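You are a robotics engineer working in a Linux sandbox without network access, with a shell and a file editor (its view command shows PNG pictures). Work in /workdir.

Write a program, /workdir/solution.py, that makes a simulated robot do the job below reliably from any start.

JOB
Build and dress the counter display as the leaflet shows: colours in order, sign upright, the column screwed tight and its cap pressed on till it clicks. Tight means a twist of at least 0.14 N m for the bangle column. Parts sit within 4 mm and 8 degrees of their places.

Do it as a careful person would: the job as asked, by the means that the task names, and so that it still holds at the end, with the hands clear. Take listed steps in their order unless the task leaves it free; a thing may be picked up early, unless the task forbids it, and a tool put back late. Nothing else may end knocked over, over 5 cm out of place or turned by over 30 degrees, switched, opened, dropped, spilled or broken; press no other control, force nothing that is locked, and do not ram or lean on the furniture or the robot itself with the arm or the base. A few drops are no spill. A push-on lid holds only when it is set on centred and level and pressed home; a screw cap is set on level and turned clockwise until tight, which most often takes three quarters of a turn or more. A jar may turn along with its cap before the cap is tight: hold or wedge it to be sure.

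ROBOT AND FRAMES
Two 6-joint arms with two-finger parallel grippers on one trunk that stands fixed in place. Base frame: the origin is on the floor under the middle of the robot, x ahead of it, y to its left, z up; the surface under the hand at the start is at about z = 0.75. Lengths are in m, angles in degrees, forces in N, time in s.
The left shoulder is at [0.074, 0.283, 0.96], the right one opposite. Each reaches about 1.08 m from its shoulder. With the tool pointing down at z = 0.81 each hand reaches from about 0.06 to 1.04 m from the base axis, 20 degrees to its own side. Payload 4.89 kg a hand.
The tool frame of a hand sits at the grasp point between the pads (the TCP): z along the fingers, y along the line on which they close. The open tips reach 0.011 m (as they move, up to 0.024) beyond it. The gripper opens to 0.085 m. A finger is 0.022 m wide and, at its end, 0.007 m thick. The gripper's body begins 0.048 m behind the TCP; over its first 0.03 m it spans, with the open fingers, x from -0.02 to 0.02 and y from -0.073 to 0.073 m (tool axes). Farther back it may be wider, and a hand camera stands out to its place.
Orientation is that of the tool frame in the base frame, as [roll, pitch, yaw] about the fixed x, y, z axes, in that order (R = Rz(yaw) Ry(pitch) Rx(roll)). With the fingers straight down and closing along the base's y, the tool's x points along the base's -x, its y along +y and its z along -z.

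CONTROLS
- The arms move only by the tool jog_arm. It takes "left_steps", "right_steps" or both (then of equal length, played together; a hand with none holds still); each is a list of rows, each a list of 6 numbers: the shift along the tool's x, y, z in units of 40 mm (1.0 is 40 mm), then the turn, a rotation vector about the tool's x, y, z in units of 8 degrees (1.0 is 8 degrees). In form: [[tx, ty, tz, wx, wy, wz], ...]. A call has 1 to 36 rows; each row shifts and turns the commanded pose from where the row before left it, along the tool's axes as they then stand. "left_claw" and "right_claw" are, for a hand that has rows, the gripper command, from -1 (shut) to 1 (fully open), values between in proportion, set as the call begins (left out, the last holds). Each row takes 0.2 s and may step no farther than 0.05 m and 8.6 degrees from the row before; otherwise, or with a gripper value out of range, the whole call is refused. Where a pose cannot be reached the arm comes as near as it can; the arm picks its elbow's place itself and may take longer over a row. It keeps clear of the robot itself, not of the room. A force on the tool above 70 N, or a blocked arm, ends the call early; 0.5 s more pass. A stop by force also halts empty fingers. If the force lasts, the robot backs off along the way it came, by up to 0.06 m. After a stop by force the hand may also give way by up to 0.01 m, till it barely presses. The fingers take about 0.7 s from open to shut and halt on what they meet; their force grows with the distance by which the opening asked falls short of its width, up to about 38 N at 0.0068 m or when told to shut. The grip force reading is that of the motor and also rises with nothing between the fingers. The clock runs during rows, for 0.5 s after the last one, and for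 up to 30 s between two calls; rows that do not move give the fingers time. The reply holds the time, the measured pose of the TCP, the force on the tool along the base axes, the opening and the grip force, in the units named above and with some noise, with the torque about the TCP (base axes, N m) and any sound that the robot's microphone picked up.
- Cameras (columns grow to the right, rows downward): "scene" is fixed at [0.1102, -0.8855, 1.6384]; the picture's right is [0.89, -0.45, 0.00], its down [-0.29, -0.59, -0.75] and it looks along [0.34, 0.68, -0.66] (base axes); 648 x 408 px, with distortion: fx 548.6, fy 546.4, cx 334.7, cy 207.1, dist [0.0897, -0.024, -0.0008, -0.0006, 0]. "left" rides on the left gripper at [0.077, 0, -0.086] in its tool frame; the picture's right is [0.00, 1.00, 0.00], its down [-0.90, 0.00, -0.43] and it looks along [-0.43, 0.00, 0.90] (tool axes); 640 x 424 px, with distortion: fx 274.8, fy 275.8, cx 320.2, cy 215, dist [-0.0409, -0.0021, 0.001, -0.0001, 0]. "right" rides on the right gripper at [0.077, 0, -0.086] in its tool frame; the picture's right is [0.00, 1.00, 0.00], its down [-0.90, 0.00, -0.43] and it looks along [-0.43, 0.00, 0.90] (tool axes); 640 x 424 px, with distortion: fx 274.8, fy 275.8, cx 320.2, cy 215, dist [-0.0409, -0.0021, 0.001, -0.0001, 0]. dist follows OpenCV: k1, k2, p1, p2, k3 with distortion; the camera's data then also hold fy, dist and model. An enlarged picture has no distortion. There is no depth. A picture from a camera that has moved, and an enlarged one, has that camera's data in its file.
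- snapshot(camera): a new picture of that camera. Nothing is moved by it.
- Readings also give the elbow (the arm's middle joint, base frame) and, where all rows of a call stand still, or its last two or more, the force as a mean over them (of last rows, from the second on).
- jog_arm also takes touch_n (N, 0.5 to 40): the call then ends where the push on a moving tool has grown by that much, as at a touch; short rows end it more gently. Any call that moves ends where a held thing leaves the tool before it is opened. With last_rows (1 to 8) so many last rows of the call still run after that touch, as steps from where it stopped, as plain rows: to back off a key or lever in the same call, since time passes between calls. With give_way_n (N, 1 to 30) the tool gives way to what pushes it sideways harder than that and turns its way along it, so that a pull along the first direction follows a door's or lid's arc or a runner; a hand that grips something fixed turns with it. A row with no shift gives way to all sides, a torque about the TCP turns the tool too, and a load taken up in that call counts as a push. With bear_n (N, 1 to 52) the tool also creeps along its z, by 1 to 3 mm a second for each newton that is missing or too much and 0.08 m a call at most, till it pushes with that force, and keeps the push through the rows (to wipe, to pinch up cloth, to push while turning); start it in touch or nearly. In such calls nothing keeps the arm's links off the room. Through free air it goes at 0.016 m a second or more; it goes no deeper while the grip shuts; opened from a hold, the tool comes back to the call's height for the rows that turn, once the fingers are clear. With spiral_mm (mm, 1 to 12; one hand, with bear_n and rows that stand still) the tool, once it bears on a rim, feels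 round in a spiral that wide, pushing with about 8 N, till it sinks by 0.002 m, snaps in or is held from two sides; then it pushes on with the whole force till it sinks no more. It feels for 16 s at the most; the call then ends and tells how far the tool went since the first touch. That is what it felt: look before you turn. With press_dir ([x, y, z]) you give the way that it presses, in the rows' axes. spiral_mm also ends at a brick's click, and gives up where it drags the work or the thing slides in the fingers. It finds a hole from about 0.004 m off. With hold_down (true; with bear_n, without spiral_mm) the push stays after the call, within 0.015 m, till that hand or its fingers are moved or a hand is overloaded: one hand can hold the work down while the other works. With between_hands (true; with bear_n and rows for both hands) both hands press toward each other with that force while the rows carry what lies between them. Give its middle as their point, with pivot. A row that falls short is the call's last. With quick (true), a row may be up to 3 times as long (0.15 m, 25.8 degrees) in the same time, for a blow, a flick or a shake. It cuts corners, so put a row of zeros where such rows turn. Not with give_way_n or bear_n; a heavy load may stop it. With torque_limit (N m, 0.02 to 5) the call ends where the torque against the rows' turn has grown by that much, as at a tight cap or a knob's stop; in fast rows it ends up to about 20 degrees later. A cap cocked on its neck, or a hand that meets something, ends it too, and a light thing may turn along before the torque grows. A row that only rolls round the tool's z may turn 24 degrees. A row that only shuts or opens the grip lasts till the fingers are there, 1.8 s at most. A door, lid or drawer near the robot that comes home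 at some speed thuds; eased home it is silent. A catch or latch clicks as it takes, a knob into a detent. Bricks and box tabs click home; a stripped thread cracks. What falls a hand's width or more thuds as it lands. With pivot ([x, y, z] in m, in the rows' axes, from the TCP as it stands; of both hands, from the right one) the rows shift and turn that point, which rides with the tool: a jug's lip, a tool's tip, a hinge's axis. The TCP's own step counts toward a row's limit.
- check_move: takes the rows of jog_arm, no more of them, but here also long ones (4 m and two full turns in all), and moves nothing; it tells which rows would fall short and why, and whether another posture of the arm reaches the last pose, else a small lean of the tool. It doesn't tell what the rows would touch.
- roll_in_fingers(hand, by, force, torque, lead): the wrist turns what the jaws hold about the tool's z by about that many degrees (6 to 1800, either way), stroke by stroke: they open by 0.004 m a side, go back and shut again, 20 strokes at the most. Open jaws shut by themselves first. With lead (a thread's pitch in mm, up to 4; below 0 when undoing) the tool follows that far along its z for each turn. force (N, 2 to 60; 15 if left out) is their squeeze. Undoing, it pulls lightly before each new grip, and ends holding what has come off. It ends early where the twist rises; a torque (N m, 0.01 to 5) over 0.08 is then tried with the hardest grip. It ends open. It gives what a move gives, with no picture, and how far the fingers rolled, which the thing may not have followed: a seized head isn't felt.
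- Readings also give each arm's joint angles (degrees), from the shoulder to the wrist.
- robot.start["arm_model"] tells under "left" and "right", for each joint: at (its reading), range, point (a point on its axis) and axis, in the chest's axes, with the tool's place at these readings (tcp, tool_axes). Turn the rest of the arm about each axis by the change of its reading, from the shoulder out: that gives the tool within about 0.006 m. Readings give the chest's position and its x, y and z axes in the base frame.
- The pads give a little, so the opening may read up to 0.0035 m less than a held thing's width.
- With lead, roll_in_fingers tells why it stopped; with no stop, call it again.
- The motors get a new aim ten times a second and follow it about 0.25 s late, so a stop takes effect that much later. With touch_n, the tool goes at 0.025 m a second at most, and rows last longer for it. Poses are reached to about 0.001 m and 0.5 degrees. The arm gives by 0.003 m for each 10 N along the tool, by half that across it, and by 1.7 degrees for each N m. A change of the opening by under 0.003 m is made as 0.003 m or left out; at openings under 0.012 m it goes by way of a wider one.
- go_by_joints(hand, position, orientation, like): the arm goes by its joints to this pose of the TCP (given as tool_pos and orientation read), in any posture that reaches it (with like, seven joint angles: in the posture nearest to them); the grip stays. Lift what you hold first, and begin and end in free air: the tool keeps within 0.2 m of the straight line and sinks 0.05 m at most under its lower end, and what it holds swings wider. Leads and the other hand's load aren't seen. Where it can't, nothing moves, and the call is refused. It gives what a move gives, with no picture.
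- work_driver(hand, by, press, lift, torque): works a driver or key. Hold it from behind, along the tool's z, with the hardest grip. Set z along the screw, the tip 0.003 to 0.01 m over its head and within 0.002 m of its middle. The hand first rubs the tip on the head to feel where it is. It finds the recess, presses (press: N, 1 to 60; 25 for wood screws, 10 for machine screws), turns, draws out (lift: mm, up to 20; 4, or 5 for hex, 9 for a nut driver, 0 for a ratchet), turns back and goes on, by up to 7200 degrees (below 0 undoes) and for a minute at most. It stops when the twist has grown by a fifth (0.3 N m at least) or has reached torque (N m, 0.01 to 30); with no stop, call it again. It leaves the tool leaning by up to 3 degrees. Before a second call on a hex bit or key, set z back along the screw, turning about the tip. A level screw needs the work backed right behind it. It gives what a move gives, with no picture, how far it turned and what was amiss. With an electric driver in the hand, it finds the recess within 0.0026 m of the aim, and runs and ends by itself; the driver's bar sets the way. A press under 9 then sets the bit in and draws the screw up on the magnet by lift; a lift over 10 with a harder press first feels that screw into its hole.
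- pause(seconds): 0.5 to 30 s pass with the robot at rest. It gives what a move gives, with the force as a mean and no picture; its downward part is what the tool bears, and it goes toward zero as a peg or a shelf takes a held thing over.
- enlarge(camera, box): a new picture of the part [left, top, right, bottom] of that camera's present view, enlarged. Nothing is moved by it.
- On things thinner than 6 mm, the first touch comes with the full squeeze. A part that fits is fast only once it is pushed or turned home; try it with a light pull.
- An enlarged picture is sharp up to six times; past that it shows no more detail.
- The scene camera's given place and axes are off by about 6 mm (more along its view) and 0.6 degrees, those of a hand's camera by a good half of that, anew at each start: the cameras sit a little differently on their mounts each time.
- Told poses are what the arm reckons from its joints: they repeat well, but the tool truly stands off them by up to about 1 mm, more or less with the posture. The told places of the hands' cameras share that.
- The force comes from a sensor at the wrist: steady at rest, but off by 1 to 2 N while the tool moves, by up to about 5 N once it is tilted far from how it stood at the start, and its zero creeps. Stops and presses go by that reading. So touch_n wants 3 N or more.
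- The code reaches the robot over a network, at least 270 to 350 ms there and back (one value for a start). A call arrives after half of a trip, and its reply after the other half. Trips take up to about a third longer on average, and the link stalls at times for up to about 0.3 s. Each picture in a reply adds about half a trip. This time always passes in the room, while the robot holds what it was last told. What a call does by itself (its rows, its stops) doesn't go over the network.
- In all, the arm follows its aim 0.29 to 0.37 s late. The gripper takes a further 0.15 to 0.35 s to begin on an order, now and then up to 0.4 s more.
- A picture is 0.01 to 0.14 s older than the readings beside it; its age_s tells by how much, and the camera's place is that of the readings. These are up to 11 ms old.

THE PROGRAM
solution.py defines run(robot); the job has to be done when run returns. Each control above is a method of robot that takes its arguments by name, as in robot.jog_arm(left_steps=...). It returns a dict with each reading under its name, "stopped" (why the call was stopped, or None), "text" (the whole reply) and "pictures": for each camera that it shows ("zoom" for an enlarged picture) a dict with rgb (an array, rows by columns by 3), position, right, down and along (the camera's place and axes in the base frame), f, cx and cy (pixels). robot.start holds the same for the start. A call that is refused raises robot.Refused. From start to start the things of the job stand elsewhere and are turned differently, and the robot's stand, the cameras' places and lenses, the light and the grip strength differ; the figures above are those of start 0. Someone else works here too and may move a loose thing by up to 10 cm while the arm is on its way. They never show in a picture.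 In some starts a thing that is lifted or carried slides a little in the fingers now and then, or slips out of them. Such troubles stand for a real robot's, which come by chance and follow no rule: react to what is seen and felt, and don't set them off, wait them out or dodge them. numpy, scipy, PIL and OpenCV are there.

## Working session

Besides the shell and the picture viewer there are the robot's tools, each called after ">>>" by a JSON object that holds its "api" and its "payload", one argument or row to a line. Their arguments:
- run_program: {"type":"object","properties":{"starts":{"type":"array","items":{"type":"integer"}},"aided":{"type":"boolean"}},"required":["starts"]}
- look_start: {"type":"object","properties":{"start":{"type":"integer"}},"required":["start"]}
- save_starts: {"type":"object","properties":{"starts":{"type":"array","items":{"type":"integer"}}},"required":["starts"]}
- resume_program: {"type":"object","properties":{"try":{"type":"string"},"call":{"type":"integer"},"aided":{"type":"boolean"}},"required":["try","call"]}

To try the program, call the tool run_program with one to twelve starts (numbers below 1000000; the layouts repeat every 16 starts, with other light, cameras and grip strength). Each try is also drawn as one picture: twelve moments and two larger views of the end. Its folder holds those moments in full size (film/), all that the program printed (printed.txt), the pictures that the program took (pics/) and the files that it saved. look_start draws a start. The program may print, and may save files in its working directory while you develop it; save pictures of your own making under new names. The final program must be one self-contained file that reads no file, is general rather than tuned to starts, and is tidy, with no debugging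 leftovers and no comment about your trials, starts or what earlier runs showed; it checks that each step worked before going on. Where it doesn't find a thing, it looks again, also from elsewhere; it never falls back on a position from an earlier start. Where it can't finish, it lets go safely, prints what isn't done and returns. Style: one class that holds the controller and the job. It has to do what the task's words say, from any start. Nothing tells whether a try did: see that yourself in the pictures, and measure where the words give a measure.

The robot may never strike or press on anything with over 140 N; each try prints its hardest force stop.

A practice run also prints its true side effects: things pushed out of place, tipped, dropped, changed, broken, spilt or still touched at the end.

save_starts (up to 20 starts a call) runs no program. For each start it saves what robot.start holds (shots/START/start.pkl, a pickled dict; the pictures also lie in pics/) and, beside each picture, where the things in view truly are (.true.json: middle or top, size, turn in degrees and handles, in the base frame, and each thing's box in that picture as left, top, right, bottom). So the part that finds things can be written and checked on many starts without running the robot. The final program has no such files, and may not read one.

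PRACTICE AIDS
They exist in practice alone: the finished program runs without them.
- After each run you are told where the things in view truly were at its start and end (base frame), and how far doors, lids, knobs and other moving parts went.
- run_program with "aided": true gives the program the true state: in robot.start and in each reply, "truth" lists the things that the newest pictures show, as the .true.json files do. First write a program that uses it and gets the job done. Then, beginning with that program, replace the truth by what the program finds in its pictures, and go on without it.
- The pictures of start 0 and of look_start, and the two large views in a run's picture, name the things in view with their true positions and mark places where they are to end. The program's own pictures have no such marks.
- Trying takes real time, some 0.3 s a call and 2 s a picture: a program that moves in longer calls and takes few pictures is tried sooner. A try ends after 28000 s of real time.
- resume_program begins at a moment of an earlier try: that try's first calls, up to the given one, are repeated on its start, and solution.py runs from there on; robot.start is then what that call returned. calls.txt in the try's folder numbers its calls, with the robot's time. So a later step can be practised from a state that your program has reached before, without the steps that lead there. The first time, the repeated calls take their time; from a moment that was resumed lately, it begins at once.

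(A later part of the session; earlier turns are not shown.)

```bash
cd /workdir; cat src/70_handle.py
```

```text
    # ------------------------------------------------------------------ keeping track of the parts

    def settle(self, part):
        """Tidies a fitted pose: a part's sides are laid level, and what lies almost flat is taken as flat."""
        axis = part.axes[:, 0 if part.kind == "sign" and abs(part.axes[2, 0]) > 0.7 else 2]
        axis = axis * (np.sign(axis[2]) if part.kind in ("ring", "bangle", "sign") else 1)
        tilt = angle(axis, UP)
        if part.shape.turned:
            part.axes = about_z(np.degrees(np.arctan2(axis[1], axis[0]))) @ turn([0.0, np.radians(tilt), 0.0])
        elif part.kind == "holder" and 45 < tilt < 135:
            spin = (np.degrees(np.arctan2(part.axes[2, 1], part.axes[2, 0])) + 45) % 90 - 45
            part.axes = part.axes @ about_z(spin * (abs(spin) < 15))
        if tilt < 6:
            axes = turn(swing(axis, UP)) @ part.axes
            height = self.resting_height(part.shape, part.at[None], axes)[0]
            if abs(height - part.at[2]) < 0.0015:
                part.at, part.axes = np.r_[part.at[:2], height], axes

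    def seats(self, part):
        """The poses near a part in which the display, the rack or the stand would hold it."""
        seats = [compose(self.base, step.place) for step in self.steps if (step.kind, step.colour) == (part.kind, part.colour)]
        if part.kind == "holder" or part.kind in POSTS:
            seats += [compose(self.board, posed(hole + UP * (part.shape.size[2] / 2 - 0.012), np.eye(3))) for hole in RACK_HOLES]
        if part.kind == "sign":
            seats.append(compose(self.board, posed(SIGN_STAND + UP * part.shape.size[2] / 2, np.eye(3))))
            seats = [shifted(seat, seat.axes[:, 1] * np.clip(inward(seat, part.at)[1], -0.05, 0.05)) for seat in seats]
        return [seat for seat in seats if np.linalg.norm(seat.at - part.at) < 0.02]

    def best_fit(self, part, views):
        """The pose near a part that explains the views best; a seat, or the part's way up so far, wins a close call."""
        kind, colour = part.kind, part.colour
        fits = [(1.0, self.fit(kind, colour, part, views))]
        spins, slides = (0, 90) if kind == "holder" else (0,), (0, -4, 4, -8, 8) if kind == "sign" else (0,)
        trust = (0.0005, 0.005 if kind == "sign" else 0.0005, 0.0002, 0.002, 0.002, 0.002)
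        for seat, spin, slide in itertools.product(self.seats(part), spins, slides):
            guess = compose(seat, posed([0, slide * MM, 0], about_z(spin)))
            fits.append((1.2 - spin / 3000, self.fit(kind, colour, guess, views, trust=trust)))
        if max(weight * fit.score for weight, fit in fits) < SURE:
            fits += [(0.97, fit) for other in set(family(kind)) for fit in self.fit_near(other, colour, part.at, views)]
            fits += [(0.97, self.fit(kind, colour, compose(part, posed(UP * rise, turn([tip, 0, 0]))), views))
                     for rise in (0, 0.006, 0.012) for tip in (-0.15, 0, 0.15)]
            if kind == "sign":
                fits += [(0.97, self.fit(kind, colour, compose(fit, posed(np.zeros(3), about_z(tip))), views, reach=0.008))
                         for _, fit in sorted(fits, key=lambda item: -item[1].score)[:2] for tip in (-7, 0, 7)]
        _, best = max(fits, key=lambda item: item[0] * item[1].score)
        if kind not in ("ring", "bangle", "sign") and best.axes[2, 2] < 0.9:
            others = itertools.product(set(family(kind)), (0, np.pi), (0, 90) if kind == "holder" else (0,))
            fits += [(0.97, self.fit(other, colour, posed(best.at, best.axes @ turn([0, flip, 0]) @ about_z(spin)), views))
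                     for other, flip, spin in others]
        self.note("fits", [round(float(weight * fit.score), 2) for weight, fit in fits])  #D
        return max(fits, key=lambda item: item[0] * item[1].score)[1]

    def inspect(self, part):
        """Looks closely at a part, in doubt from more sides, and updates its pose and kind; tells whether it is there."""
        for _ in range(3):
            views = self.close_views(part)
            best = self.best_fit(part, views)
            if POSSIBLE / 2 < best.score < LIKELY:
                views += self.close_views(part, 45)
                best = self.best_fit(part, views)
            self.note("inspect", part, best, views)  #D
            seated = any(np.linalg.norm(seat.at - best.at) < 0.002 for seat in self.seats(best))
            if best.score < (POSSIBLE if seated else LIKELY):
                break
            moved = np.linalg.norm(best.at - part.at)
            vars(part).update(vars(best))
            if part.kind == "sign" and not self.reads_upright(part, views):
                part.axes = part.axes @ turn([np.pi, 0, 0])
            if part.kind == "cap" and abs(part.axes[2, 2]) > 0.7 and self.shows_bore(part, views) == (part.axes[2, 2] > 0):
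                vars(part).update(vars(compose(part, posed(-UP * 0.0075, turn([np.pi, 0, 0])))))
            self.settle(part)
            if moved < 0.012:
                return True
        return False

    def look_for(self, kind, colour, views, lifts=(0,)):
        """Adds the likeliest part of a family that a closer look bears out; tells whether there was one."""
        for part in self.identify((family(kind) * 2)[:5], colour, views, lifts):
            self.parts.append(part)
            if self.inspect(part):
                return True
            self.parts.pop()
        return False

    def take_stock(self, views):
        """Finds all the parts that are still loose."""
        self.parts, self.disturbed = [part for part in self.parts if part.placed], False
        for kinds, colour in STOCK:
            missing = [step.kind for step in self.steps if step.kind in kinds and step.colour == colour and not step.part]
            self.parts += self.identify(missing, colour, views)

    def locate(self, kind, colour, near):
        """A loose part, freshly measured. One that has gone is sought nearby, then on the display, then all over the bench."""
        searches = [lambda: self.look_for(kind, colour, self.views_round(near), np.arange(9) * 0.01),
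                    lambda: self.look_for(kind, colour, self.survey(SIDE, 25)),
                    lambda: self.look_for(kind, colour, self.survey(SIDE, -20), np.arange(9) * 0.01)]
        tried = []
        while True:
            loose = [part for part in self.parts if part.kind in family(kind) and part.colour == colour
                     and not part.placed and not any(part is other for other in tried)]
            if loose:
                part = min(loose, key=lambda part: (part.kind != kind, np.linalg.norm(part.at - near)))
                if self.inspect(part):
                    tried.append(part)
                else:
                    self.parts = [other for other in self.parts if other is not part]
                    if self.look_for(kind, colour, self.views_round(part.at)):
                        tried.append(self.parts[-1])
            elif not searches:
                raise RuntimeError(f"the {colour} {kind} is not to be found")
            elif searches.pop(0)():
                tried.append(self.parts[-1])
            if tried and tried[-1].kind == kind:
                return tried[-1]

    def fit_base(self, views, spread):
        """The base's pose that explains some views best, sought so many steps of 3 cm and 8 degrees about its last one."""
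        fits, steps = [], range(-spread, spread + 1)
        for x, y, yaw in itertools.product(steps, repeat=3):
            guess = compose(self.base, posed([0.03 * x, 0.03 * y, 0], about_z(8 * yaw)))
            for reach in (0.02,) if spread else (0.003, 0.012, 0.03):
                fit = self.refine(self.base.shape, guess.at, guess.axes, views, reach, (0.02, 0.02, 1e-5, 1e-4, 1e-4, 0.2))
                fit.score = self.agreement(fit.shape, fit.at, fit.axes, views)
                fits.append(fit)
        return max(fits, key=lambda fit: fit.score)

    def check_base(self):
        """Looks whether the base has shifted, and if so carries its pose, and all that is fitted to it, along."""
        views = []
        for slant, yaw in ((8, 0), (25, 60), (25, -60)):
            choices = [(0.3, slant, yaw + more) for more in (0, 30, -30)] + [(0.36, 20, 0)]
            if view := self.look_from(self.active, self.base.at, choices):
                view.screens = [part for part in self.parts if part.at[2] > BASE_TOP]
                views.append(view)
                fit = self.fit_base(views, 0)
                distance, degrees = apart(fit, self.base)
                self.note("base", round(fit.score, 2), np.round((fit.at - self.base.at) / MM, 2), round(degrees, 2))  #D
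                if fit.score > LIKELY and distance < 0.001 and degrees < 0.4:
                    return
        fit = self.fit_base(views, 0)
        if views and fit.score < LIKELY:
            fit = self.fit_base(views, 3)
            self.note("base wide", round(fit.score, 2), np.round((fit.at - self.base.at) / MM, 2), round(apart(fit, self.base)[1], 2))  #D
            self.disturbed = True
        if fit.score > LIKELY:
            change = compose(fit, inverse(self.base))
            for thing in [self.base] + [part for part in self.parts if part.placed]:
                vars(thing).update(vars(compose(change, thing)))
            self.map_ground()

    def hole_offset(self, view):
        """How far the holes that a picture shows lie from where they are expected."""
        found, pixels = self.hole_pixels(view, self.base, 0.003)
        for part in self.parts:
            found &= part.shape.distance(inward(part, outward(self.base, HOLES))) > 0.006
        offsets = self.on_level(view, pixels[found], self.base.at[2]) - outward(self.base, HOLES[found])
        self.note("holes", np.flatnonzero(found), np.round(offsets[:, :2] / MM, 2).tolist())  #D
        return np.median([*offsets, np.zeros(3)], 0)

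    def measure_held(self, hand):
        """Finds how the part sits in the fingers, where it can shift and tip but stays in their plane.

        The pose in which it was gripped is favoured, and poses with which it did not go in are doubted.
        """
        tool, held, part = self.pose(hand), self.held, self.held.part
        vars(part).update(vars(compose(tool, held)))
        views = [self.look(hand, part)]
        guesses = [(1.45, held.gripped, (0.001, 0.001, 2e-5, 1e-3, 1e-3, 1e-3))]
        for x, z, tip in ((0, 0, 0), (5, 0, 0), (-5, 0, 0), (0, 5, 0), (0, 10, 0), (0, 0, 0.2), (0, 0, -0.2)) * (part.kind != "sign"):
            guess = posed(held.gripped.at + np.array([x, 0, z]) * MM, turn([0, tip, 0]) @ held.gripped.axes)
            guesses.append((1.0, guess, (0.005, 0.001, 0.005, 1e-3, 0.2, 1e-3)))
        fits = []
        for weight, guess, trust in guesses:
            fit = self.fit(part.kind, part.colour, compose(tool, guess), views, trust=trust, frame=tool.axes)
            seen = compose(inverse(tool), fit)
            seen = posed(seen.at * [1, 0, 1], turn(turn_vector(seen.axes @ guess.axes.T) * [0, 1, 0]) @ guess.axes)
            doubts = sum(distance < 0.002 and degrees < 3 for distance, degrees in (apart(seen, tried) for tried in held.tried))
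            fits.append((weight * fit.score * 0.75**doubts, seen))
        _, seen = max(fits, key=lambda item: item[0])
        fit = self.fit(part.kind, part.colour, compose(tool, seen), views, trust=[1e-5] * 6)  #D
        self.note("held", part, fit, views, np.round((seen.at - held.gripped.at) / MM, 2), round(apart(seen, held.gripped)[1], 1), np.round([f[0] for f in fits], 2))  #D
        vars(held).update(vars(seen))
        held.tried.append(seen)

    # ------------------------------------------------------------------ taking and setting down

    def feel(self, hand, goal, force=6):
        """Moves slowly to a pose, or to where the hand meets something; returns how far it is short of it."""
        self.move(hand, goal, 0.002, touch_n=force)
        return np.linalg.norm(goal.at - self.pose(hand).at)

    def holding(self, hand):
        width = self.held.width
        return max(width - 0.0045, width / 2) < self.opening(hand) < width + 0.0025

    def let_go(self, hand, opening):
        """Opens the fingers and draws the hand back."""
        self.set_fingers(hand, opening)
        self.held = None
        self.move(hand, backed(self.aim[hand], STAND_OFF), 0.008)

    def set_down(self, hand):
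        """Lowers what a hand still holds until it meets something, and lets go."""
        if self.holding(hand):
            self.feel(hand, shifted(self.aim[hand], -UP * (self.aim[hand].at[2] - TABLE_TOP)))
        self.let_go(hand, self.held.width + 0.009)

    def grasp(self, part, plan):
        """Shuts the fingers on a part, and tells whether they hold it."""
        hand, tool, opening = plan.hand, plan.pick.tool, plan.pick.opening
        if not self.travel(hand, backed(tool, STAND_OFF), opening):
            self.note("no way")  #D
            return False
        view = self.look(hand, part)
        fit = self.fit(part.kind, part.colour, part, [view], trust=(0.001, 0.001, 2e-5, 1e-3, 1e-3, 1e-3))
        self.note("last", part, fit, [view])  #D
        if fit.score < 0.25:
            return False
        tool = shifted(tool, fit.at - part.at)
        part.at = fit.at
        reply = self.drive(hand, glide(self.aim[hand], backed(tool, 0.012), 0.005), touch_n=6)
        if reply["stopped"] or self.feel(hand, tool) > 0.003:
            self.note("blocked")  #D
            self.move(hand, backed(tool, STAND_OFF), 0.008)
            self.disturbed = True
            return False
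        if plan.pick.sink:
            self.feel(hand, backed(tool, -plan.pick.sink), 4)
        self.set_fingers(hand, max(0, plan.grip.width - 0.01))
        grip = compose(inverse(self.pose(hand)), compose(tool, plan.grip))
        grip.at[1] = 0
        self.held = Record(**vars(grip), width=plan.grip.width, part=part, gripped=grip, tried=[], sag=0)
        if not self.holding(hand):
            self.note("missed")  #D
            self.let_go(hand, opening)
        return self.held is not None

    def pick(self, part, plan):
        """Grips a part and lifts it, and tells whether it got so far; a pose that fails is shunned from then on."""
        hand = plan.hand
        if self.grasp(part, plan):
            gripped = self.aim[hand]
            if self.feel(hand, shifted(gripped, UP * 0.03), 10) < 0.005 or not self.holding(hand):
                return True
            self.note("stuck")  #D
            self.feel(hand, gripped)
            self.let_go(hand, plan.pick.opening)
        self.shunned.append(plan.pick.tool)
        return False

    def hand_over(self, edges, step):
        """Turns the sign, held by its edges, for the other hand to take by its faces; returns that hand's plan, or None."""
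        giver, taker, held, sign = edges.hand, other_hand(edges.hand), self.held, self.held.part
        if self.holding(giver) and self.travel(giver, edges.offer) and self.holding(giver):
            vars(sign).update(vars(compose(self.pose(giver), held)))
            self.parts.append(Record(**vars(self.pose(giver)), shape=SHAPES["hand"]))
            self.held, self.active = None, taker
            plan = self.plan_home(sign, step, [taker])
            self.note("handover", giver, np.round(held.at / MM), plan and (round(plan.cost, 1), np.round(plan.grip.at / MM)))  #D
            taken = plan and self.grasp(sign, plan)
            if taken:
                held = self.held
                self.parts[-1] = Record(**vars(self.pose(taker)), shape=SHAPES["hand"])
                self.let_go(giver, edges.pick.opening)
            self.park(giver if taken else taker)
            self.parts.pop()
            self.held, self.active = held, taker if taken else giver
            if taken:
                return plan
        self.note("put back")  #D
        if self.holding(giver):
            self.travel(giver, shifted(edges.pick.tool, UP * 0.02))
        self.set_down(giver)
        self.disturbed = True
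        return None

    def drag(self, part):
        """Presses lightly on a part that cannot be gripped where it lies, and draws it into the open."""
        shift, hand = self.way_out(part, self.parts), nearer_hand(part.at)
        if shift is None:
            shift, self.disturbed = self.way_out(part, [other for other in self.parts if other.placed]), True
        if shift is None:
            raise RuntimeError(f"the {part.colour} {part.kind} cannot be gripped where it lies")
        core = outward(part, part.shape.core)
        spot = core[np.linalg.norm((core - part.at - 0.003 * unit(shift))[:, :2], axis=1).argmin()]
        plumb = spot + UP * np.arange(0, 0.09, 0.001)[:, None]
        at = plumb[part.shape.distance(inward(part, plumb)) < 0.008][-1] + UP * (tip_reach(0) - 0.008)
        tools = [posed(at, facing(yaw)) for yaw in sorted(range(-120, 121, 30), key=abs)]
        tool = max(tools, key=lambda tool: self.clearance(part, [tool, shifted(tool, shift / 2), shifted(tool, shift)], 0))
        self.note("drag", np.round(shift / MM), np.round(inward(self.base, at) / MM))  #D
        if self.travel(hand, shifted(tool, UP * 0.035), 0):
            self.feel(hand, shifted(tool, -UP * 0.012), 4)
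            end = shifted(self.aim[hand], shift + 0.004 * unit(shift))
            self.bear(hand, glide(self.aim[hand], end, 0.002) + [end] * 2, 5)
            self.move(hand, shifted(self.aim[hand], UP * 0.035), 0.008)
            part.at = part.at + shift

    def deliver(self, plan, step):
        """Sets the part in the hand where the plan wants it; if it will not go in, on a free spot of the mat."""
        hand, part, to_display, arrived = plan.hand, self.held.part, plan.final, False
        for attempt in range(6):
            if attempt == 3:
                plan = self.plan_relief(hand, step) or plan
            arrived = self.holding(hand) and self.lower(plan, attempt)
            if arrived or not self.holding(hand):
                break
            self.note("again", round(self.held.sag / MM))  #D
            self.shunned.append(plan.put.tool)
            self.feel(hand, shifted(self.aim[hand], UP * (self.held.sag + 0.015)), 15)
        vars(part).update(vars(compose(self.pose(hand), self.held)))
        lost = not (arrived and self.holding(hand))
        if lost:
            self.note("lost")  #D
            self.set_down(hand)
            self.disturbed = True
        else:
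            self.let_go(hand, plan.put.opening)
        if to_display or lost:
            self.check_base()

    def lower(self, plan, attempt):
        """Carries the part over its place and lets it down by feel; tells whether it went in.

        A part that stops higher than the rim of its place may have sagged in the fingers, and is given room for that.
        """
        hand, held, how, place = plan.hand, self.held, HANDLING[self.held.part.kind], compose(plan.put.tool, plan.grip)
        entry = plan.final * (how.entry - plan.put.drop)
        over = shifted(compose(place, inverse(held)), UP * (entry + held.sag + 0.012))
        if not (self.travel(hand, over, **({"touch_n": 10} if attempt else {})) and self.holding(hand)):
            return False
        if plan.final:
            place = shifted(place, self.hole_offset(self.look(hand)))
        self.measure_held(hand)
        tool = compose(place, inverse(held))

        def height():
            return self.pose(hand).at[2] - tool.at[2]

        def entered():
            return not plan.final or height() < entry - max(how.bite - 0.005 * attempt, 0.002)

        clear = entry + held.sag + 0.004
        for hop in HOPS:
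            self.move(hand, shifted(tool, hop + UP * clear), 0.004, touch_n=10)
            self.feel(hand, shifted(tool, hop - UP * 0.003), 5)
            clear = max(entry + 0.004, height() + 0.002)
            self.note("seat", np.round((self.pose(hand).at - tool.at) / MM, 1))  #D
            if entered() or not self.holding(hand):
                break
        if height() > entry + 0.004:
            held.sag = height()
        if attempt and not entered() and self.holding(hand):
            self.bear(hand, [self.aim[hand]] * 3, 12, spiral_mm=3)
            self.note("spiral", np.round((self.pose(hand).at - tool.at) / MM, 1))  #D
        elif plan.final and entered() and not plan.put.drop:
            self.feel(hand, shifted(self.aim[hand], -UP * entry), 12)
            self.note("push", np.round((self.pose(hand).at - tool.at) / MM, 1))  #D
        return entered()

    # ------------------------------------------------------------------ fastening

    def free_yaws(self, part, at, opening):
        """The widest range of yaws, falling, in which a hand at a point over a part touches nothing."""
        yaws = np.arange(130, -131, -5)
        runs, _ = ndimage.label([self.clearance(part, [posed(at, facing(yaw))], opening) > 0.006 for yaw in yaws])
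        if not runs.any():
            raise RuntimeError(f"there is no room for the hand at the {part.kind}")
        return yaws[runs == np.bincount(runs)[1:].argmax() + 1]

    def screw(self, part):
        """Turns the column clockwise, in strokes that keep the hand off the sign; tells whether it came tight."""
        hand, at = nearer_hand(part.at), np.r_[part.at[:2], BASE_TOP + 0.052]
        wide, narrow = HANDLING["column"].width + np.array([0.01, -0.01])
        first, last = self.free_yaws(part, at, wide)[:28][[0, -1]]
        start, end = posed(at, facing(first)), posed(at, facing(last))
        if not self.travel(hand, backed(start, STAND_OFF), wide) or self.feel(hand, start) > 0.003:
            return False
        twist = 0
        for _ in range(24):
            slack = self.readings[hand + "_moment"][2]
            self.set_fingers(hand, narrow)
            if self.bear(hand, glide(self.aim[hand], end, 0.01, 4), 5, torque_limit=0.12)["stopped"]:
                for _ in range(12):
                    self.move(hand, posed(self.aim[hand].at, self.aim[hand].axes @ about_z(2)))
                    twist = self.readings[hand + "_moment"][2] - slack
                    if twist >= TIGHT:
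                        break
            self.set_fingers(hand, wide)
            self.note("twist", round(twist, 2), np.round((self.pose(hand).at - at) / MM, 1))  #D
            if twist >= TIGHT:
                break
            self.move(hand, posed(at, self.aim[hand].axes), 0.005)
            self.move(hand, start)
        self.move(hand, backed(self.aim[hand], STAND_OFF), 0.008)
        return twist >= TIGHT

    def press(self, part):
        """Presses on the middle of the cap with the shut fingers, harder each time; tells whether it clicked."""
        hand, at = nearer_hand(part.at), outward(self.base, STUD + UP * (0.081 + tip_reach(0)))
        top = posed(at, facing(min(self.free_yaws(part, at, 0), key=abs)))
        if not self.travel(hand, shifted(top, UP * 0.03), 0):
            return False
        self.feel(hand, shifted(top, -UP * 0.008), 5)
        self.note("cap touch", np.round((self.pose(hand).at - top.at) / MM, 1))  #D
        for force in (40, 52):
            if not self.clicked:
                self.bear(hand, [self.aim[hand]] * 10, force)
                self.note("cap", force, self.clicked, np.round((self.pose(hand).at - top.at) / MM, 1))  #D
        self.move(hand, shifted(top, UP * 0.03), 0.008)
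        return self.clicked
```

```bash
cd /workdir; cat dev_job.py hooks.py build.py; cat tr.sh cl.sh ev.sh; ls runs | tail -30
```

```text
import pickle,time,base64,zlib,traceback,re
np.set_printoptions(precision=2,suppress=True,linewidth=200)
UNTIL=AT=None; CUT=0; VERBOSE=True; HOOK=None; CHAOS=None
NAMES={'holder':'sign holder','sign':'display sign','ring':'resin ring','bangle':'small resin bangle'}
class Spy:
    def __init__(s,r,n=0): s.r=r; s.start=r.start; s.Refused=r.Refused; s.n=n; s.last=dict(r.start); s.truth=[]; s.sign_was=None; s.lines=[]
    def __getattr__(s,k):
        def f(**a):
            s.n+=1; rep=getattr(s.r,k)(**a); s.last.update({x:y for x,y in rep.items() if x!='pictures'})
            extra=[l for l in rep['text'].split('\n') if not re.match(r'(time_s|left_|right_|left joints|right joints|stopped in|chest|truth|It is|Picture|\s*$)',l)] if not rep.get('pictures') or k=='jog_arm' else []
            h='left' if 'left_steps' in a or a.get('hand')=='left' else 'right'
            opt={x:(np.round(y,2).tolist()) for x,y in a.items() if not x.endswith('steps') and x not in('camera','hand','box')}
            if k not in('snapshot','enlarge'):
                s.lines.append(f"#{s.n} {k} {h} {len(a.get(h+'_steps',[]))} {opt} p={rep.get(h+'_tool_pos')} F={rep.get(h+'_force')} M={rep.get(h+'_moment')} w={rep.get(h+'_opening')} g={rep.get(h+'_gripper_force')} {(rep.get('stopped') or '')[:110]} {extra}")
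            if rep.get('pictures'):
                s.truth=rep.get('truth') or []
                for t in s.truth:
                    if t['name']=='display sign':
                        c=(t['centre'],t.get('tilt'),t.get('yaw'))
                        if c!=getattr(s,'sign_was',None) and (t['centre'][2]<0.885): s.lines.append(f"   >> truth sign {c} at {s.n}")
                        s.sign_was=c
            return rep
        return f
def strip(x):
    return x and Record(**{k:v for k,v in vars(x).items() if k!='shape'})
class Enough(Exception): pass
class Dev(DisplayBuilder):
    pics=[]
    def say(self,*w):
        line=' '.join(map(str,w)); self.robot.lines.append('   >> '+line)
        if VERBOSE: print(self.robot.n,line)
    def note(self,tag,*w):
        if w and hasattr(w[0],'kind'):
            part,fit,views=w[:3]
            T=[t for t in self.robot.truth if np.linalg.norm(np.array(t.get('centre',[9,9,9]))-fit.at)<0.012]
            t=min(T,key=lambda t:np.linalg.norm(t['centre']-fit.at),default=None)
            self.say(tag,fit.kind,fit.colour,f's{fit.score:.2f} tilt{angle(fit.axes[:,2],UP):.1f}','' if tag=='held' else f'moved{(fit.at-part.at)*1e3}',t and f"err{(fit.at-t['centre'])*1e3} t{t.get('tilt')}",*w[3:])
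            for k,v in enumerate(views):
                i=np.ascontiguousarray(v.rgb[...,::-1]).astype(np.uint8)
                self.pics.append((self.robot.n,tag,strip(fit),strip(compose(self.pose(v.hand),self.held)) if tag=='held' else strip(part),v.hand,cv2.imencode('.png',i)[1],v.lens,v.told,v.opening,t,[strip(p) for p in self.parts if p is not part]))
        else: self.say(tag,*w)
    def calibrate(self): return [] if self.resumed else super().calibrate()
    def survey(self,hands,skew=0): return [] if self.resumed else super().survey(hands,skew)
    def take_stock(self,views):
        if self.resumed: self.resumed=False; return
        super().take_stock(views); self.say('stock',len(self.parts),[(p.colour,p.kind,round(float(p.score),2)) for p in self.parts if p.score<0.5])
    def review(self): self.say('==== review - - - call',self.robot.n); super().review()
    def advance(self,step):
        k=[t is step for t in self.steps].index(True); self.out[self.robot.n]=self.dump(k)
        if UNTIL is not None and k>=UNTIL: raise Enough
        if k!=self.at_step:
            self.say('==== step',k,step.kind,step.colour,'call',self.robot.n); self.at_step=k
            self.doom=bool(CHAOS) and not step.tries and self.rng.random()<CHAOS.get(step.kind.split()[-1],0)
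        else: self.say('advance call',self.robot.n)
        super().advance(step)
    doom=False
    def lower(self,plan,attempt):
        self.armed=self.doom and plan.final; return super().lower(plan,attempt)
    armed=False
    def drive(self,hand,poses,opening=None,**o):
        if self.armed and self.held:
            self.armed=self.doom=False; k=int(self.rng.integers(2,max(3,len(poses)-CUT))); w=self.held.width
            super().drive(hand,poses[:k]); self.say('CHAOS drop',k,len(poses),np.round(inward(self.base,compose(self.pose(hand),self.held).at)*1e3))
            super().drive(hand,(poses[k:]+[poses[-1]]*3)[:3],w+0.008)
            return super().drive(hand,[self.aim[hand]]*3,max(0,w-0.01))
        return super().drive(hand,poses,opening,**o)
    def dump(self,k):
        return dict(k=k,n=self.robot.n,to_fasten=[t.to_fasten for t in self.steps],shunned=list(self.shunned),done=[next((i for i,p in enumerate(self.parts) if p is t.part),None) for t in self.steps],mount=self.mount,offset=self.offset,white=self.white,base=strip(self.base),board=strip(self.board),leaflet=strip(self.leaflet),parts=[strip(p) for p in self.parts],aim=dict(self.aim),active=self.active,arms=self.arms,frames=self.frames,chest=self.chest,readings={k:v for k,v in self.readings.items() if k not in('pictures','truth','arm_model')})
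    def load(self,S):
        vars(self).update({k:v for k,v in S.items() if k not in('k','n','s','done','to_fasten')})
        self.steps=leaflet_steps()
        for t,i in zip(self.steps,S.get('done',[])): t.part=None if i is None else self.parts[i]
        for t,f in zip(self.steps,S.get('to_fasten',[not t.part and t.to_fasten for t in self.steps])): t.to_fasten=f
        self.leaflet.shape=SHAPES['leaflet']; self.base.shape=SHAPES['base']; self.board.shape=SHAPES['board']
        for p in self.parts: p.shape=SHAPES[p.kind]
        self.map_ground()
        if 'aim' not in S:
            self.aim={h:self.pose(h) for h in SIDE}
            for p in self.parts: self.settle(p)
def run(robot):
    SS=pickle.loads(zlib.decompress(base64.b64decode(STATES))); out={}; t0=time.process_time()
    if 'resume' in SS:
        S=SS['resume']; r=Spy(robot,S['n']); d=Dev.__new__(Dev); d.robot=r; d.held=None; d.clicked=d.disturbed=False; d.shunned=[]; d.load(S)
        if AT: r.n=AT; d.readings=dict(robot.start); d.aim={h:d.pose(h) for h in SIDE}
    else:
        r=Spy(robot); d=Dev(r); S=SS.get(tuple(robot.start['left_tool_pos'])+tuple(robot.start['right_tool_pos']),{})
        if S: d.load(S)
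    d.rng=np.random.default_rng(int(robot.start['pictures']['scene']['f']*1000) if 'scene' in robot.start.get('pictures',{}) else 1)
    d.out=out; d.resumed=bool(S); d.at_step=None
    try:
        if HOOK: globals()[HOOK](d,r)
        else: d.build(); d.say('==== end - - call',r.n); d.stand_clear(); print('DONE')
    except Enough: print('ENOUGH')
    except RuntimeError as e: d.say('FAIL',e); print('FAIL',d.at_step,e)
    except Exception: d.say('FAIL',traceback.format_exc()[-600:]); VERBOSE or print(traceback.format_exc()[-200:])
    finally:
        print('calls',r.n,'cpu',round(time.process_time()-t0),'time',r.last.get('time_s'))
        pickle.dump(out,open('states.pkl','wb')); pickle.dump((d.dump(0),d.pics),open('pics.pkl','wb')); open('trace.txt','w').write('\n'.join(r.lines))

def tsign(d,r,hand):
    rep=r.snapshot(camera=hand); t=[t for t in rep['truth'] if t['name']=='display sign']
    return t and (t[0]['centre'],t[0]['tilt'],t[0]['yaw'])
def probe_edge(d,r):
    part=[p for p in d.parts if p.kind=='sign'][0]; d.inspect(part); W=SHAPES['sign'].size[2]
    for _ in range(4):
        print('sign',part.at,part.axes[:,0],r.n)
        if abs(part.axes[2,0])>0.99 and d.plan_edges(part): break
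        d.drag(part); d.inspect(part)
    for k,(pre,load,short,off) in enumerate([(7,3,10,0),(7,3,10,1.5),(7,3,2,0),(7,3,2,-1.5),(7,8,10,0),(7,8,10,1.5),(7,8,2,0),(7,8,2,-1.5),(12,3,10,0),(12,3,10,2),(12,3,2,0),(12,3,2,-2)]):
        plan=d.plan_edges(part)
        if not plan: print('no plan'); return
        hand=plan.hand; tool=shifted(plan.pick.tool,plan.pick.tool.axes[:,1]*off*MM)
        d.travel(hand,backed(tool,0.02),W+pre*MM); d.feel(hand,backed(tool,-0.008),load)
        z0=d.pose(hand).at[2]-tool.at[2]; f0=d.readings[hand+'_force'][2]; w0=d.opening(hand)
        d.set_fingers(hand,W-short*MM); w1=d.opening(hand); f1=d.readings[hand+'_force']; g=d.readings[hand+'_gripper_force']
        a=d.aim[hand]; d.feel(hand,shifted(a,UP*0.015),25); w2=d.opening(hand); t=tsign(d,r,hand)
        print((pre,load,short,off),hand,'z0 %.1f f0 %.1f w0 %.1f'%(z0*1e3,f0,w0*1e3),'w %.1f'%(w1*1e3),f1,g,'lifted w %.1f'%(w2*1e3),t)
        d.feel(hand,tool,4); d.set_fingers(hand,W+0.012); d.move(hand,backed(tool,0.04),0.008)
        t=tsign(d,r,hand)
        if not t or np.linalg.norm(np.array(t[0])-part.at)>0.001: d.inspect(part)
# python3 build.py [dev [NAME=expr ...] [from=runs/xxx:call]]   (no dev: final file, lines ending in #D stripped)
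import glob,sys,pickle,base64,zlib
s=''.join(open(f).read() for f in sorted(glob.glob('/workdir/src/*.py')))
open('/workdir/core.py','w').write(s+'\nDisplayBuilder.note=lambda *a:None\n')
if len(sys.argv)>1:
    s+='\n'+open('/workdir/'+sys.argv[1]+'.py').read()
    s+='\n'+open('/workdir/hooks.py').read()
    S=pickle.load(open('/workdir/states.pkl','rb'))
    for a in sys.argv[2:]:
        if a.startswith('from='):
            f,c=a[5:].split(':'); S={'resume':dict(pickle.load(open(f'/workdir/runs/{f}/pics.pkl','rb'))[0],k=int(c[3:])) if c.startswith('end') else pickle.load(open(f'/workdir/runs/{f}/states.pkl','rb'))[int(c)]}; print('resume at call',S['resume']['n'])
        elif a=='fresh': S={}
        else: s+='\n'+a+'\n'
    s+='\nSTATES=%r\n'%base64.b64encode(zlib.compress(pickle.dumps(S)))
else:
    s='\n'.join(l for l in s.split('\n') if not l.endswith('#D'))
    assert 'self.note' not in s
compile(s,'solution.py','exec')
open('/workdir/solution.py','w').write(s)
#!/bin/bash
# tr.sh run [pattern]: notes of a run
grep '>>' /workdir/runs/$1/trace.txt | sed 's/   >> //; s/ None//; s/  */ /g' | grep -E "${2:-.}" | cut -c1-${3:-170}
#!/bin/bash
# cl.sh run from to : calls and notes
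awk -v a=$2 -v b=$3 '/^#/{n=substr($1,2)+0} n>=a&&n<=b' /workdir/runs/$1/trace.txt | sed -E "s/\[\"(left|right) joints allow[^\"]*\"(, )?/[/; s/ jog_arm / /; s/np.float64//g; s/the commanded pose[^[]*//; s/the force on the tool changed by as much as was asked/TOUCH/; s/stopped in //; s/\((left|right) hand\)//; s/ +\[\]//; s/'//g; s/, /,/g; s/ None//; s/ \{\}//; s/(left|right)_claw: /c/; s/press_dir: \[[^]]*\]//" | cut -c1-${4:-200}
#!/bin/bash
# ev.sh NNN : events of all starts of a run
for d in /workdir/runs/$1_start*; do r=$(basename $d); [ -f $d/trace.txt ] || continue; echo "--- $r left-tool:$(grep -c 'left the tool' $d/trace.txt) $(grep -o 'heard: [a-z ]*' $d/trace.txt | sort | uniq -c | tr -s ' \n' ' ')"
/workdir/tr.sh $r . 300 | awk '/====/{if(n>3||p>2||i>3)print h": seats "n" plans "p" inspects "i; h=$3" "$4" "$5" @"$NF;n=0;p=0;i=0;next} /^seat/{n++} /^plan/{p++} /^inspect/{i++} /^(CHAOS|drag|handover|put back|lost|again|blocked|missed|stuck|no way|spiral|FAIL|cap 52)/{print h": "substr($0,1,60)} /^inspect.* s0\.[0-4]/{print h": "substr($0,1,110)} /^stock/&&$2!=19{print "stock",$2} END{if(n>3||p>2||i>7)print h": seats "n" plans "p" inspects "i}'; done
024_start25
025_start25
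026_start25
027_start16
027_start18
027_start20
027_start22
027_start29
027_start31
028_start25
029_start25
030_start32
030_start33
030_start34
030_start35
030_start36
030_start37
031_start38
031_start39
031_start40
031_start41
031_start42
031_start43
032_start38
032_start43
032_start44
032_start45
032_start46
032_start47
tmp
```

```bash
cd /workdir; ./tr.sh 032_start45 . 170 | head -150
```

```text
truth sign ([0.445, -0.05, 0.794], 0, -90.0) at 3
stock 19 [('teal', 'bangle', 0.47), ('black', 'bangle', 0.45), ('orange', 'ring', 0.47), ('green', 'ring', 0.49), ('gold', 'holder', 0.45), ('gold', 'holder', 0.45), ('wh
==== step 0 holder gold call 67
fits [0.64, 0.74, 0.54]
inspect holder gold s0.62 tilt0.0 moved[ 0.38 0.02 -0.65] err[-0.29 -0.17 -0.65] t0
off [-29.5 144.9 -5.3] 0.0
plan ('left', True, 0, 0.0, 0.4, 12, 12, 0.0)
last holder gold s0.63 tilt0.0 moved[ 0.06 0.05 -0. ] err[-0.22 -0.12 -0. ] t0
holes [0 1 5] [[0.1, -0.02], [0.12, -0.08], [-0.06, 0.93]]
held holder gold s0.54 tilt0.1 err[0.39 0.34 0.2 ] t0 [ 0.15 -0. 0. ] 0.0 [0.83 0.6 0.51 0.59 0.44 0.44 0.52 0.48]
seat [-0. 0.1 0.6]
push [ 0.1 -0. 0.6]
base 0.83 [-0.29 0.23 0. ] 0.07
advance call 90
fits [0.63, 0.72, 0.51]
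inspect holder gold s0.60 tilt0.0 moved[-0.03 -0.47 -0.6 ] err[-0.12 -0.42 -0.7 ] t0
off [ 0.1 -0.5 0.7] 0.0
==== step 1 holder gold call 94
fits [0.63, 0.71, 0.5]
inspect holder gold s0.60 tilt0.1 moved[ 0.74 -0.52 -0.56] err[-0.21 -0.24 -0.56] t0
off [-29.2 360.8 -5.3] 0.0
plan ('left', True, 0, 0.0, 0.4, 12, 12, 0.0)
last holder gold s0.65 tilt0.0 moved[-0.72 -0.32 -0. ] err[-0.93 -0.56 -0. ] t0
holes [1 2 3 4] [[-0.76, -0.58], [-0.63, -0.57], [-0.54, -0.52], [-0.44, -0.43]]
held holder gold s0.40 tilt0.0 err[-0.88 0.5 -0.1 ] t0 [-0.25 -0. -0. ] 0.0 [0.71 0.46 0.41 0.32 0.31 0.33 0.36 0.32]
seat [-0.4 0.4 0.6]
push [-0.4 0.3 0.6]
base 0.79 [-0.26 0.81 0. ] 0.02
advance call 116
fits [0.65, 0.76, 0.51]
inspect holder gold s0.63 tilt0.1 moved[ 0.66 -0.25 -0.74] err[ 0.08 -0.35 -0.84] t0
off [-0.3 -0.4 0.7] 0.0
==== step 2 sign wine call 120
fits [0.9, 1.05, 0.55, 1.05, 0.55, 0.44]
inspect sign wine s0.88 tilt0.0 moved[-0.26 0.34 -0.49] err[ 0.09 -0.17 -0.19] t0
ink 0.767
off [-195.1 -36.5 -81.5] 0.0
plan ('right', True, 0, 0.0, 0.5, 9, 12, 0.0)
last sign wine s0.84 tilt0.0 moved[0.02 0.19 0. ] err[0.11 0.02 0.3 ] t0
CHAOS drop 10 16 [-11. 27. 152.]
lost
truth sign ([0.616, -0.019, 0.808], 38, -90.0) at 141
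base 0.76 [-0.01 0.31 0. ] 0.0
==== review - - - call 141
fits [0.23, 0.12, 0.08, 0.19, 0.22, 0.18, 0.14, 0.31, 0.25, 0.2, 0.27, 0.23]
fits [0.19, 0.2, 0.12, 0.16, 0.18, 0.14, 0.17, 0.19, 0.15, 0.17, 0.19, 0.13]
inspect holder gold s0.16 tilt0.0 moved[ 0.31 0.3 -0.02] err[-2.34 0.38 -0.75] t5
undone holder gold
fits [0.23, 0.14, 0.09, 0.29, 0.14, 0.14, 0.1, 0.22, 0.11, 0.18, 0.27, 0.16, 0.2, 0.23, 0.17]
fits [0.35, 0.29, 0.22, 0.32, 0.23, 0.32, 0.18, 0.34, 0.21, 0.29, 0.39, 0.19, 0.19, 0.3, 0.17]
inspect holder gold s0.40 tilt2.2 moved[ 3.32 -0.49 2.97] err[ 0.06 -0.41 2.24] t5
undone holder gold
stock 18 [('teal', 'bangle', 0.48), ('black', 'bangle', 0.49), ('orange', 'ring', 0.45), ('wine', 'sign', 0.47), ('gold', 'holder', 0.27), ('white', 'tall post', 0.49), (
==== step 0 holder gold call 201
fits [0.28, 0.13, 0.11, 0.26, 0.28, 0.28, 0.29, 0.49, 0.34, 0.22, 0.38, 0.23]
inspect holder gold s0.51 tilt5.9 moved[ 0.98 0.47 -0.85] err[-0.38 0.41 -0.14] t5
off [ 2.3 -155.7 0.6] 5.9
plan ('right', True, 0, 0.6, 1.4, 7, 6, 0.0)
last holder gold s0.40 tilt5.9 moved[-0.03 -0.32 0. ] err[-0.42 0.09 -0.14] t5
again 0
again 0
again 0
again 0
again 0
again 0
lost
truth sign ([0.605, -0.019, 0.783], 90, -86.0) at 224
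base 0.75 [0.11 0.68 0. ] 0.02
==== review - - - call 224
stock 19 [('teal', 'bangle', 0.5), ('black', 'bangle', 0.45), ('orange', 'ring', 0.46), ('gold', 'holder', 0.44), ('gold', 'holder', 0.35), ('white', 'medium post', 0.5),
advance call 267
fits [0.42, 0.77, 0.55]
inspect holder gold s0.65 tilt0.0 moved[-0.26 -0.12 -8.73] err[ 0.55 -0.2 -0.82] t0
off [ 0.8 -0.3 0.7] 0.0
==== step 1 holder gold call 271
fits [0.63, 0.61, 0.59, 0.36, 0.38]
inspect holder gold s0.63 tilt100.2 moved[-0.08 -0.56 -0.16] err[ 0.54 0.5 -1.44] t101
off [ 86.3 27.1 -51.7] 100.2
plan ('right', False, 90, 3.3, 3.7, 8, 12, 0.0)
last holder gold s0.59 tilt100.2 moved[ 1.19 -0.27 -0. ] err[ 1.73 0.22 -1.44] t101
held holder gold s0.61 tilt89.9 err[ 0.44 1.98 -1.6 ] t92 [-0.87 -0. -0. ] 0.0 [0.91 0.65 0.61 0.66 0.62 0.58 0.64 0.61]
seat [0.1 1.6 1. ]
advance call 288
fits [0.56, 0.55, 0.49, 0.43, 0.55, 0.55, 0.55, 0.28, 0.3, 0.35, 0.3, 0.28, 0.28, 0.54, 0.49, 0.37, 0.41]
inspect holder gold s0.56 tilt89.4 moved[-0.62 -2.13 -0.92] err[-0.18 0.15 -0.62] t90
off [-125.5 260.6 -48.9] 89.4
plan ('left', False, 90, 3.2, 3.4, 12, 12, 0.0)
last holder gold s0.53 tilt89.4 moved[ 0.1 0.03 -0. ] err[-0.08 0.18 -0.62] t90
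held holder gold s0.52 tilt90.2 err[-0.45 0.43 -0.97] t91 [ 0.22 -0. 0. ] 0.0 [0.9 0.62 0.62 0.49 0.63 0.48 0.41 0.52]
seat [ 1.4 -0.7 0.4]
advance call 308
fits [0.61, 0.59, 0.52, 0.32, 0.32]
inspect holder gold s0.61 tilt89.4 moved[ 0.3 0.38 -0.58] err[ 0.05 0.21 -0.86] t90
off [-123.3 260.6 -49.1] 89.4
plan ('left', False, 90, 3.2, 3.2, 12, 12, 0.0)
last holder gold s0.67 tilt89.4 moved[-0.03 -0.21 -0. ] err[ 0.02 -0. -0.86] t90
held holder gold s0.52 tilt89.9 err[ 0.03 0.33 -0.84] t90 [ 0.28 -0. -0. ] 0.0 [0.87 0.59 0.59 0.57 0.6 0.46 0.39 0.5 ]
seat [0.3 0.4 0.3]
advance call 326
fits [0.59, 0.57, 0.5, 0.47, 0.57, 0.57, 0.57, 0.57, 0.57, 0.57, 0.3, 0.3, 0.3, 0.57, 0.5, 0.31, 0.31]
inspect holder gold s0.59 tilt89.3 moved[-0.05 0.09 0.09] err[-0.46 0.02 -0.35] t90
off [-124.8 261.4 -48.6] 89.3
plan ('left', False, 90, 3.2, 3.2, 12, 12, 0.0)
last holder gold s0.66 tilt89.3 moved[-0.11 0.25 -0. ] err[-0.57 0.27 -0.35] t90
held holder gold s0.45 tilt90.0 err[-0.1 0.18 -0.43] t91 [ 0.1 -0. -0. ] 0.0 [0.9 0.62 0.61 0.54 0.63 0.46 0.39 0.5 ]
seat [ 0.7 -0.5 0.8]
advance call 344
fits [0.59, 0.58, 0.51, 0.48, 0.58, 0.58, 0.58, 0.58, 0.58, 0.58, 0.3, 0.3, 0.3, 0.58, 0.51, 0.32, 0.33]
inspect holder gold s0.59 tilt89.2 moved[-0.08 0.19 -0.55] err[-0.08 0.37 -0.48] t90
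off [-124.4 260.8 -48.8] 89.2
plan ('left', False, 90, 3.2, 3.2, 12, 12, 0.0)
last holder gold s0.63 tilt89.2 moved[-0.02 -0.36 -0. ] err[-0.1 0.01 -0.48] t90
held holder gold s0.62 tilt90.4 err[-0.15 0.23 -0.33] t91 [-0.01 -0. -0. ] 0.0 [0.93 0.64 0.64 0.54 0.64 0.49 0.43 0.55]
seat [ 0.8 -0.2 1. ]
advance call 362
fits [0.59, 0.57, 0.5, 0.32, 0.57, 0.57, 0.57, 0.57, 0.57, 0.57, 0.29, 0.3, 0.3, 0.57, 0.5, 0.31, 0.31]
inspect holder gold s0.59 tilt89.3 moved[-0.04 -0.07 -0.75] err[ 0.11 0.26 -0.49] t90
off [-124.2 260.7 -48.8] 89.3
plan ('left', False, 90, 3.2, 3.2, 12, 12, 0.0)
last holder gold s0.65 tilt89.3 moved[-0.2 -0.22 -0. ] err[-0.1 0.04 -0.49] t90
held holder gold s0.57 tilt90.0 err[-0.24 -0.22 -0.25] t90 [-0.08 -0. -0. ] 0.0 [0.85 0.59 0.54 0.57 0.6 0.47 0.4 0.5 ]
seat [0.3 0.3 0.3]
advance call 380
fits [0.6, 0.58, 0.51, 0.47, 0.58, 0.58, 0.58, 0.58, 0.58, 0.58, 0.3, 0.3, 0.3, 0.58, 0.51, 0.3, 0.3]
inspect holder gold s0.60 tilt89.4 moved[ 0.37 0.01 -0.28] err[-0. -0. -0.74] t90
off [-124.3 261.4 -49. ] 89.4
plan ('left', False, 90, 3.2, 3.2, 12, 12, 0.0)
last holder gold s0.67 tilt89.4 moved[-0.29 0.06 -0. ] err[-0.3 0.06 -0.74] t90
held holder gold s0.57 tilt89.9 err[-0.27 -0.05 -1.23] t90 [ 0.06 -0. -0. ] 0.0 [0.88 0.61 0.54 0.53 0.61 0.49 0.41 0.52]
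seat [0.4 0.3 0.2]
advance call 398
fits [0.6, 0.58, 0.52, 0.31, 0.32]
inspect holder gold s0.60 tilt89.4 moved[ 0.03 0.05 -0.15] err[-0.27 -0.1 -0.68] t90
off [-124.6 261.3 -49. ] 89.4
plan ('left', False, 90, 3.2, 3.2, 12, 12, 0.0)
last holder gold s0.64 tilt89.4 moved[ 0.05 -0.07 -0. ] err[-0.22 -0.18 -0.68] t90
held holder gold s0.56 tilt89.9 err[-0.42 -0.2 -1.06] t90 [ 0.28 -0. -0. ] 0.0 [0.9 0.62 0.62 0.55 0.63 0.48 0.44 0.5 ]
seat [0.3 0.4 0.3]
advance call 416
fits [0.59, 0.57, 0.51, 0.48, 0.57, 0.57, 0.57, 0.57, 0.57, 0.57, 0.3, 0.29, 0.29, 0.57, 0.51, 0.33, 0.34]
inspect holder gold s0.59 tilt89.4 moved[-0.08 0.05 -0.18] err[-0.53 -0.04 -0.65] t90
off [-124.9 261.4 -48.9] 89.4
plan ('left', False, 90, 3.2, 3.2, 12, 12, 0.0)
last holder gold s0.65 tilt89.4 moved[ 0. -0.18 -0. ] err[-0.53 -0.23 -0.65] t90
held holder gold s0.53 tilt89.9 err[-0.39 -0.05 -0.43] t91 [ 0.04 -0. -0. ] 0.0 [0.86 0.6 0.6 0.57 0.6 0.48 0.39 0.5 ]
seat [0.8 0.2 0.5]
advance call 434
fits [0.6, 0.58, 0.52, 0.48, 0.58, 0.58, 0.58, 0.58, 0.58, 0.58, 0.3, 0.31, 0.31, 0.58, 0.52, 0.31, 0.32]
inspect holder gold s0.60 tilt89.3 moved[ 0.13 0.4 -0.39] err[ 0.24 0.16 -0.62] t90
off [-124.1 261.6 -48.9] 89.3
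```

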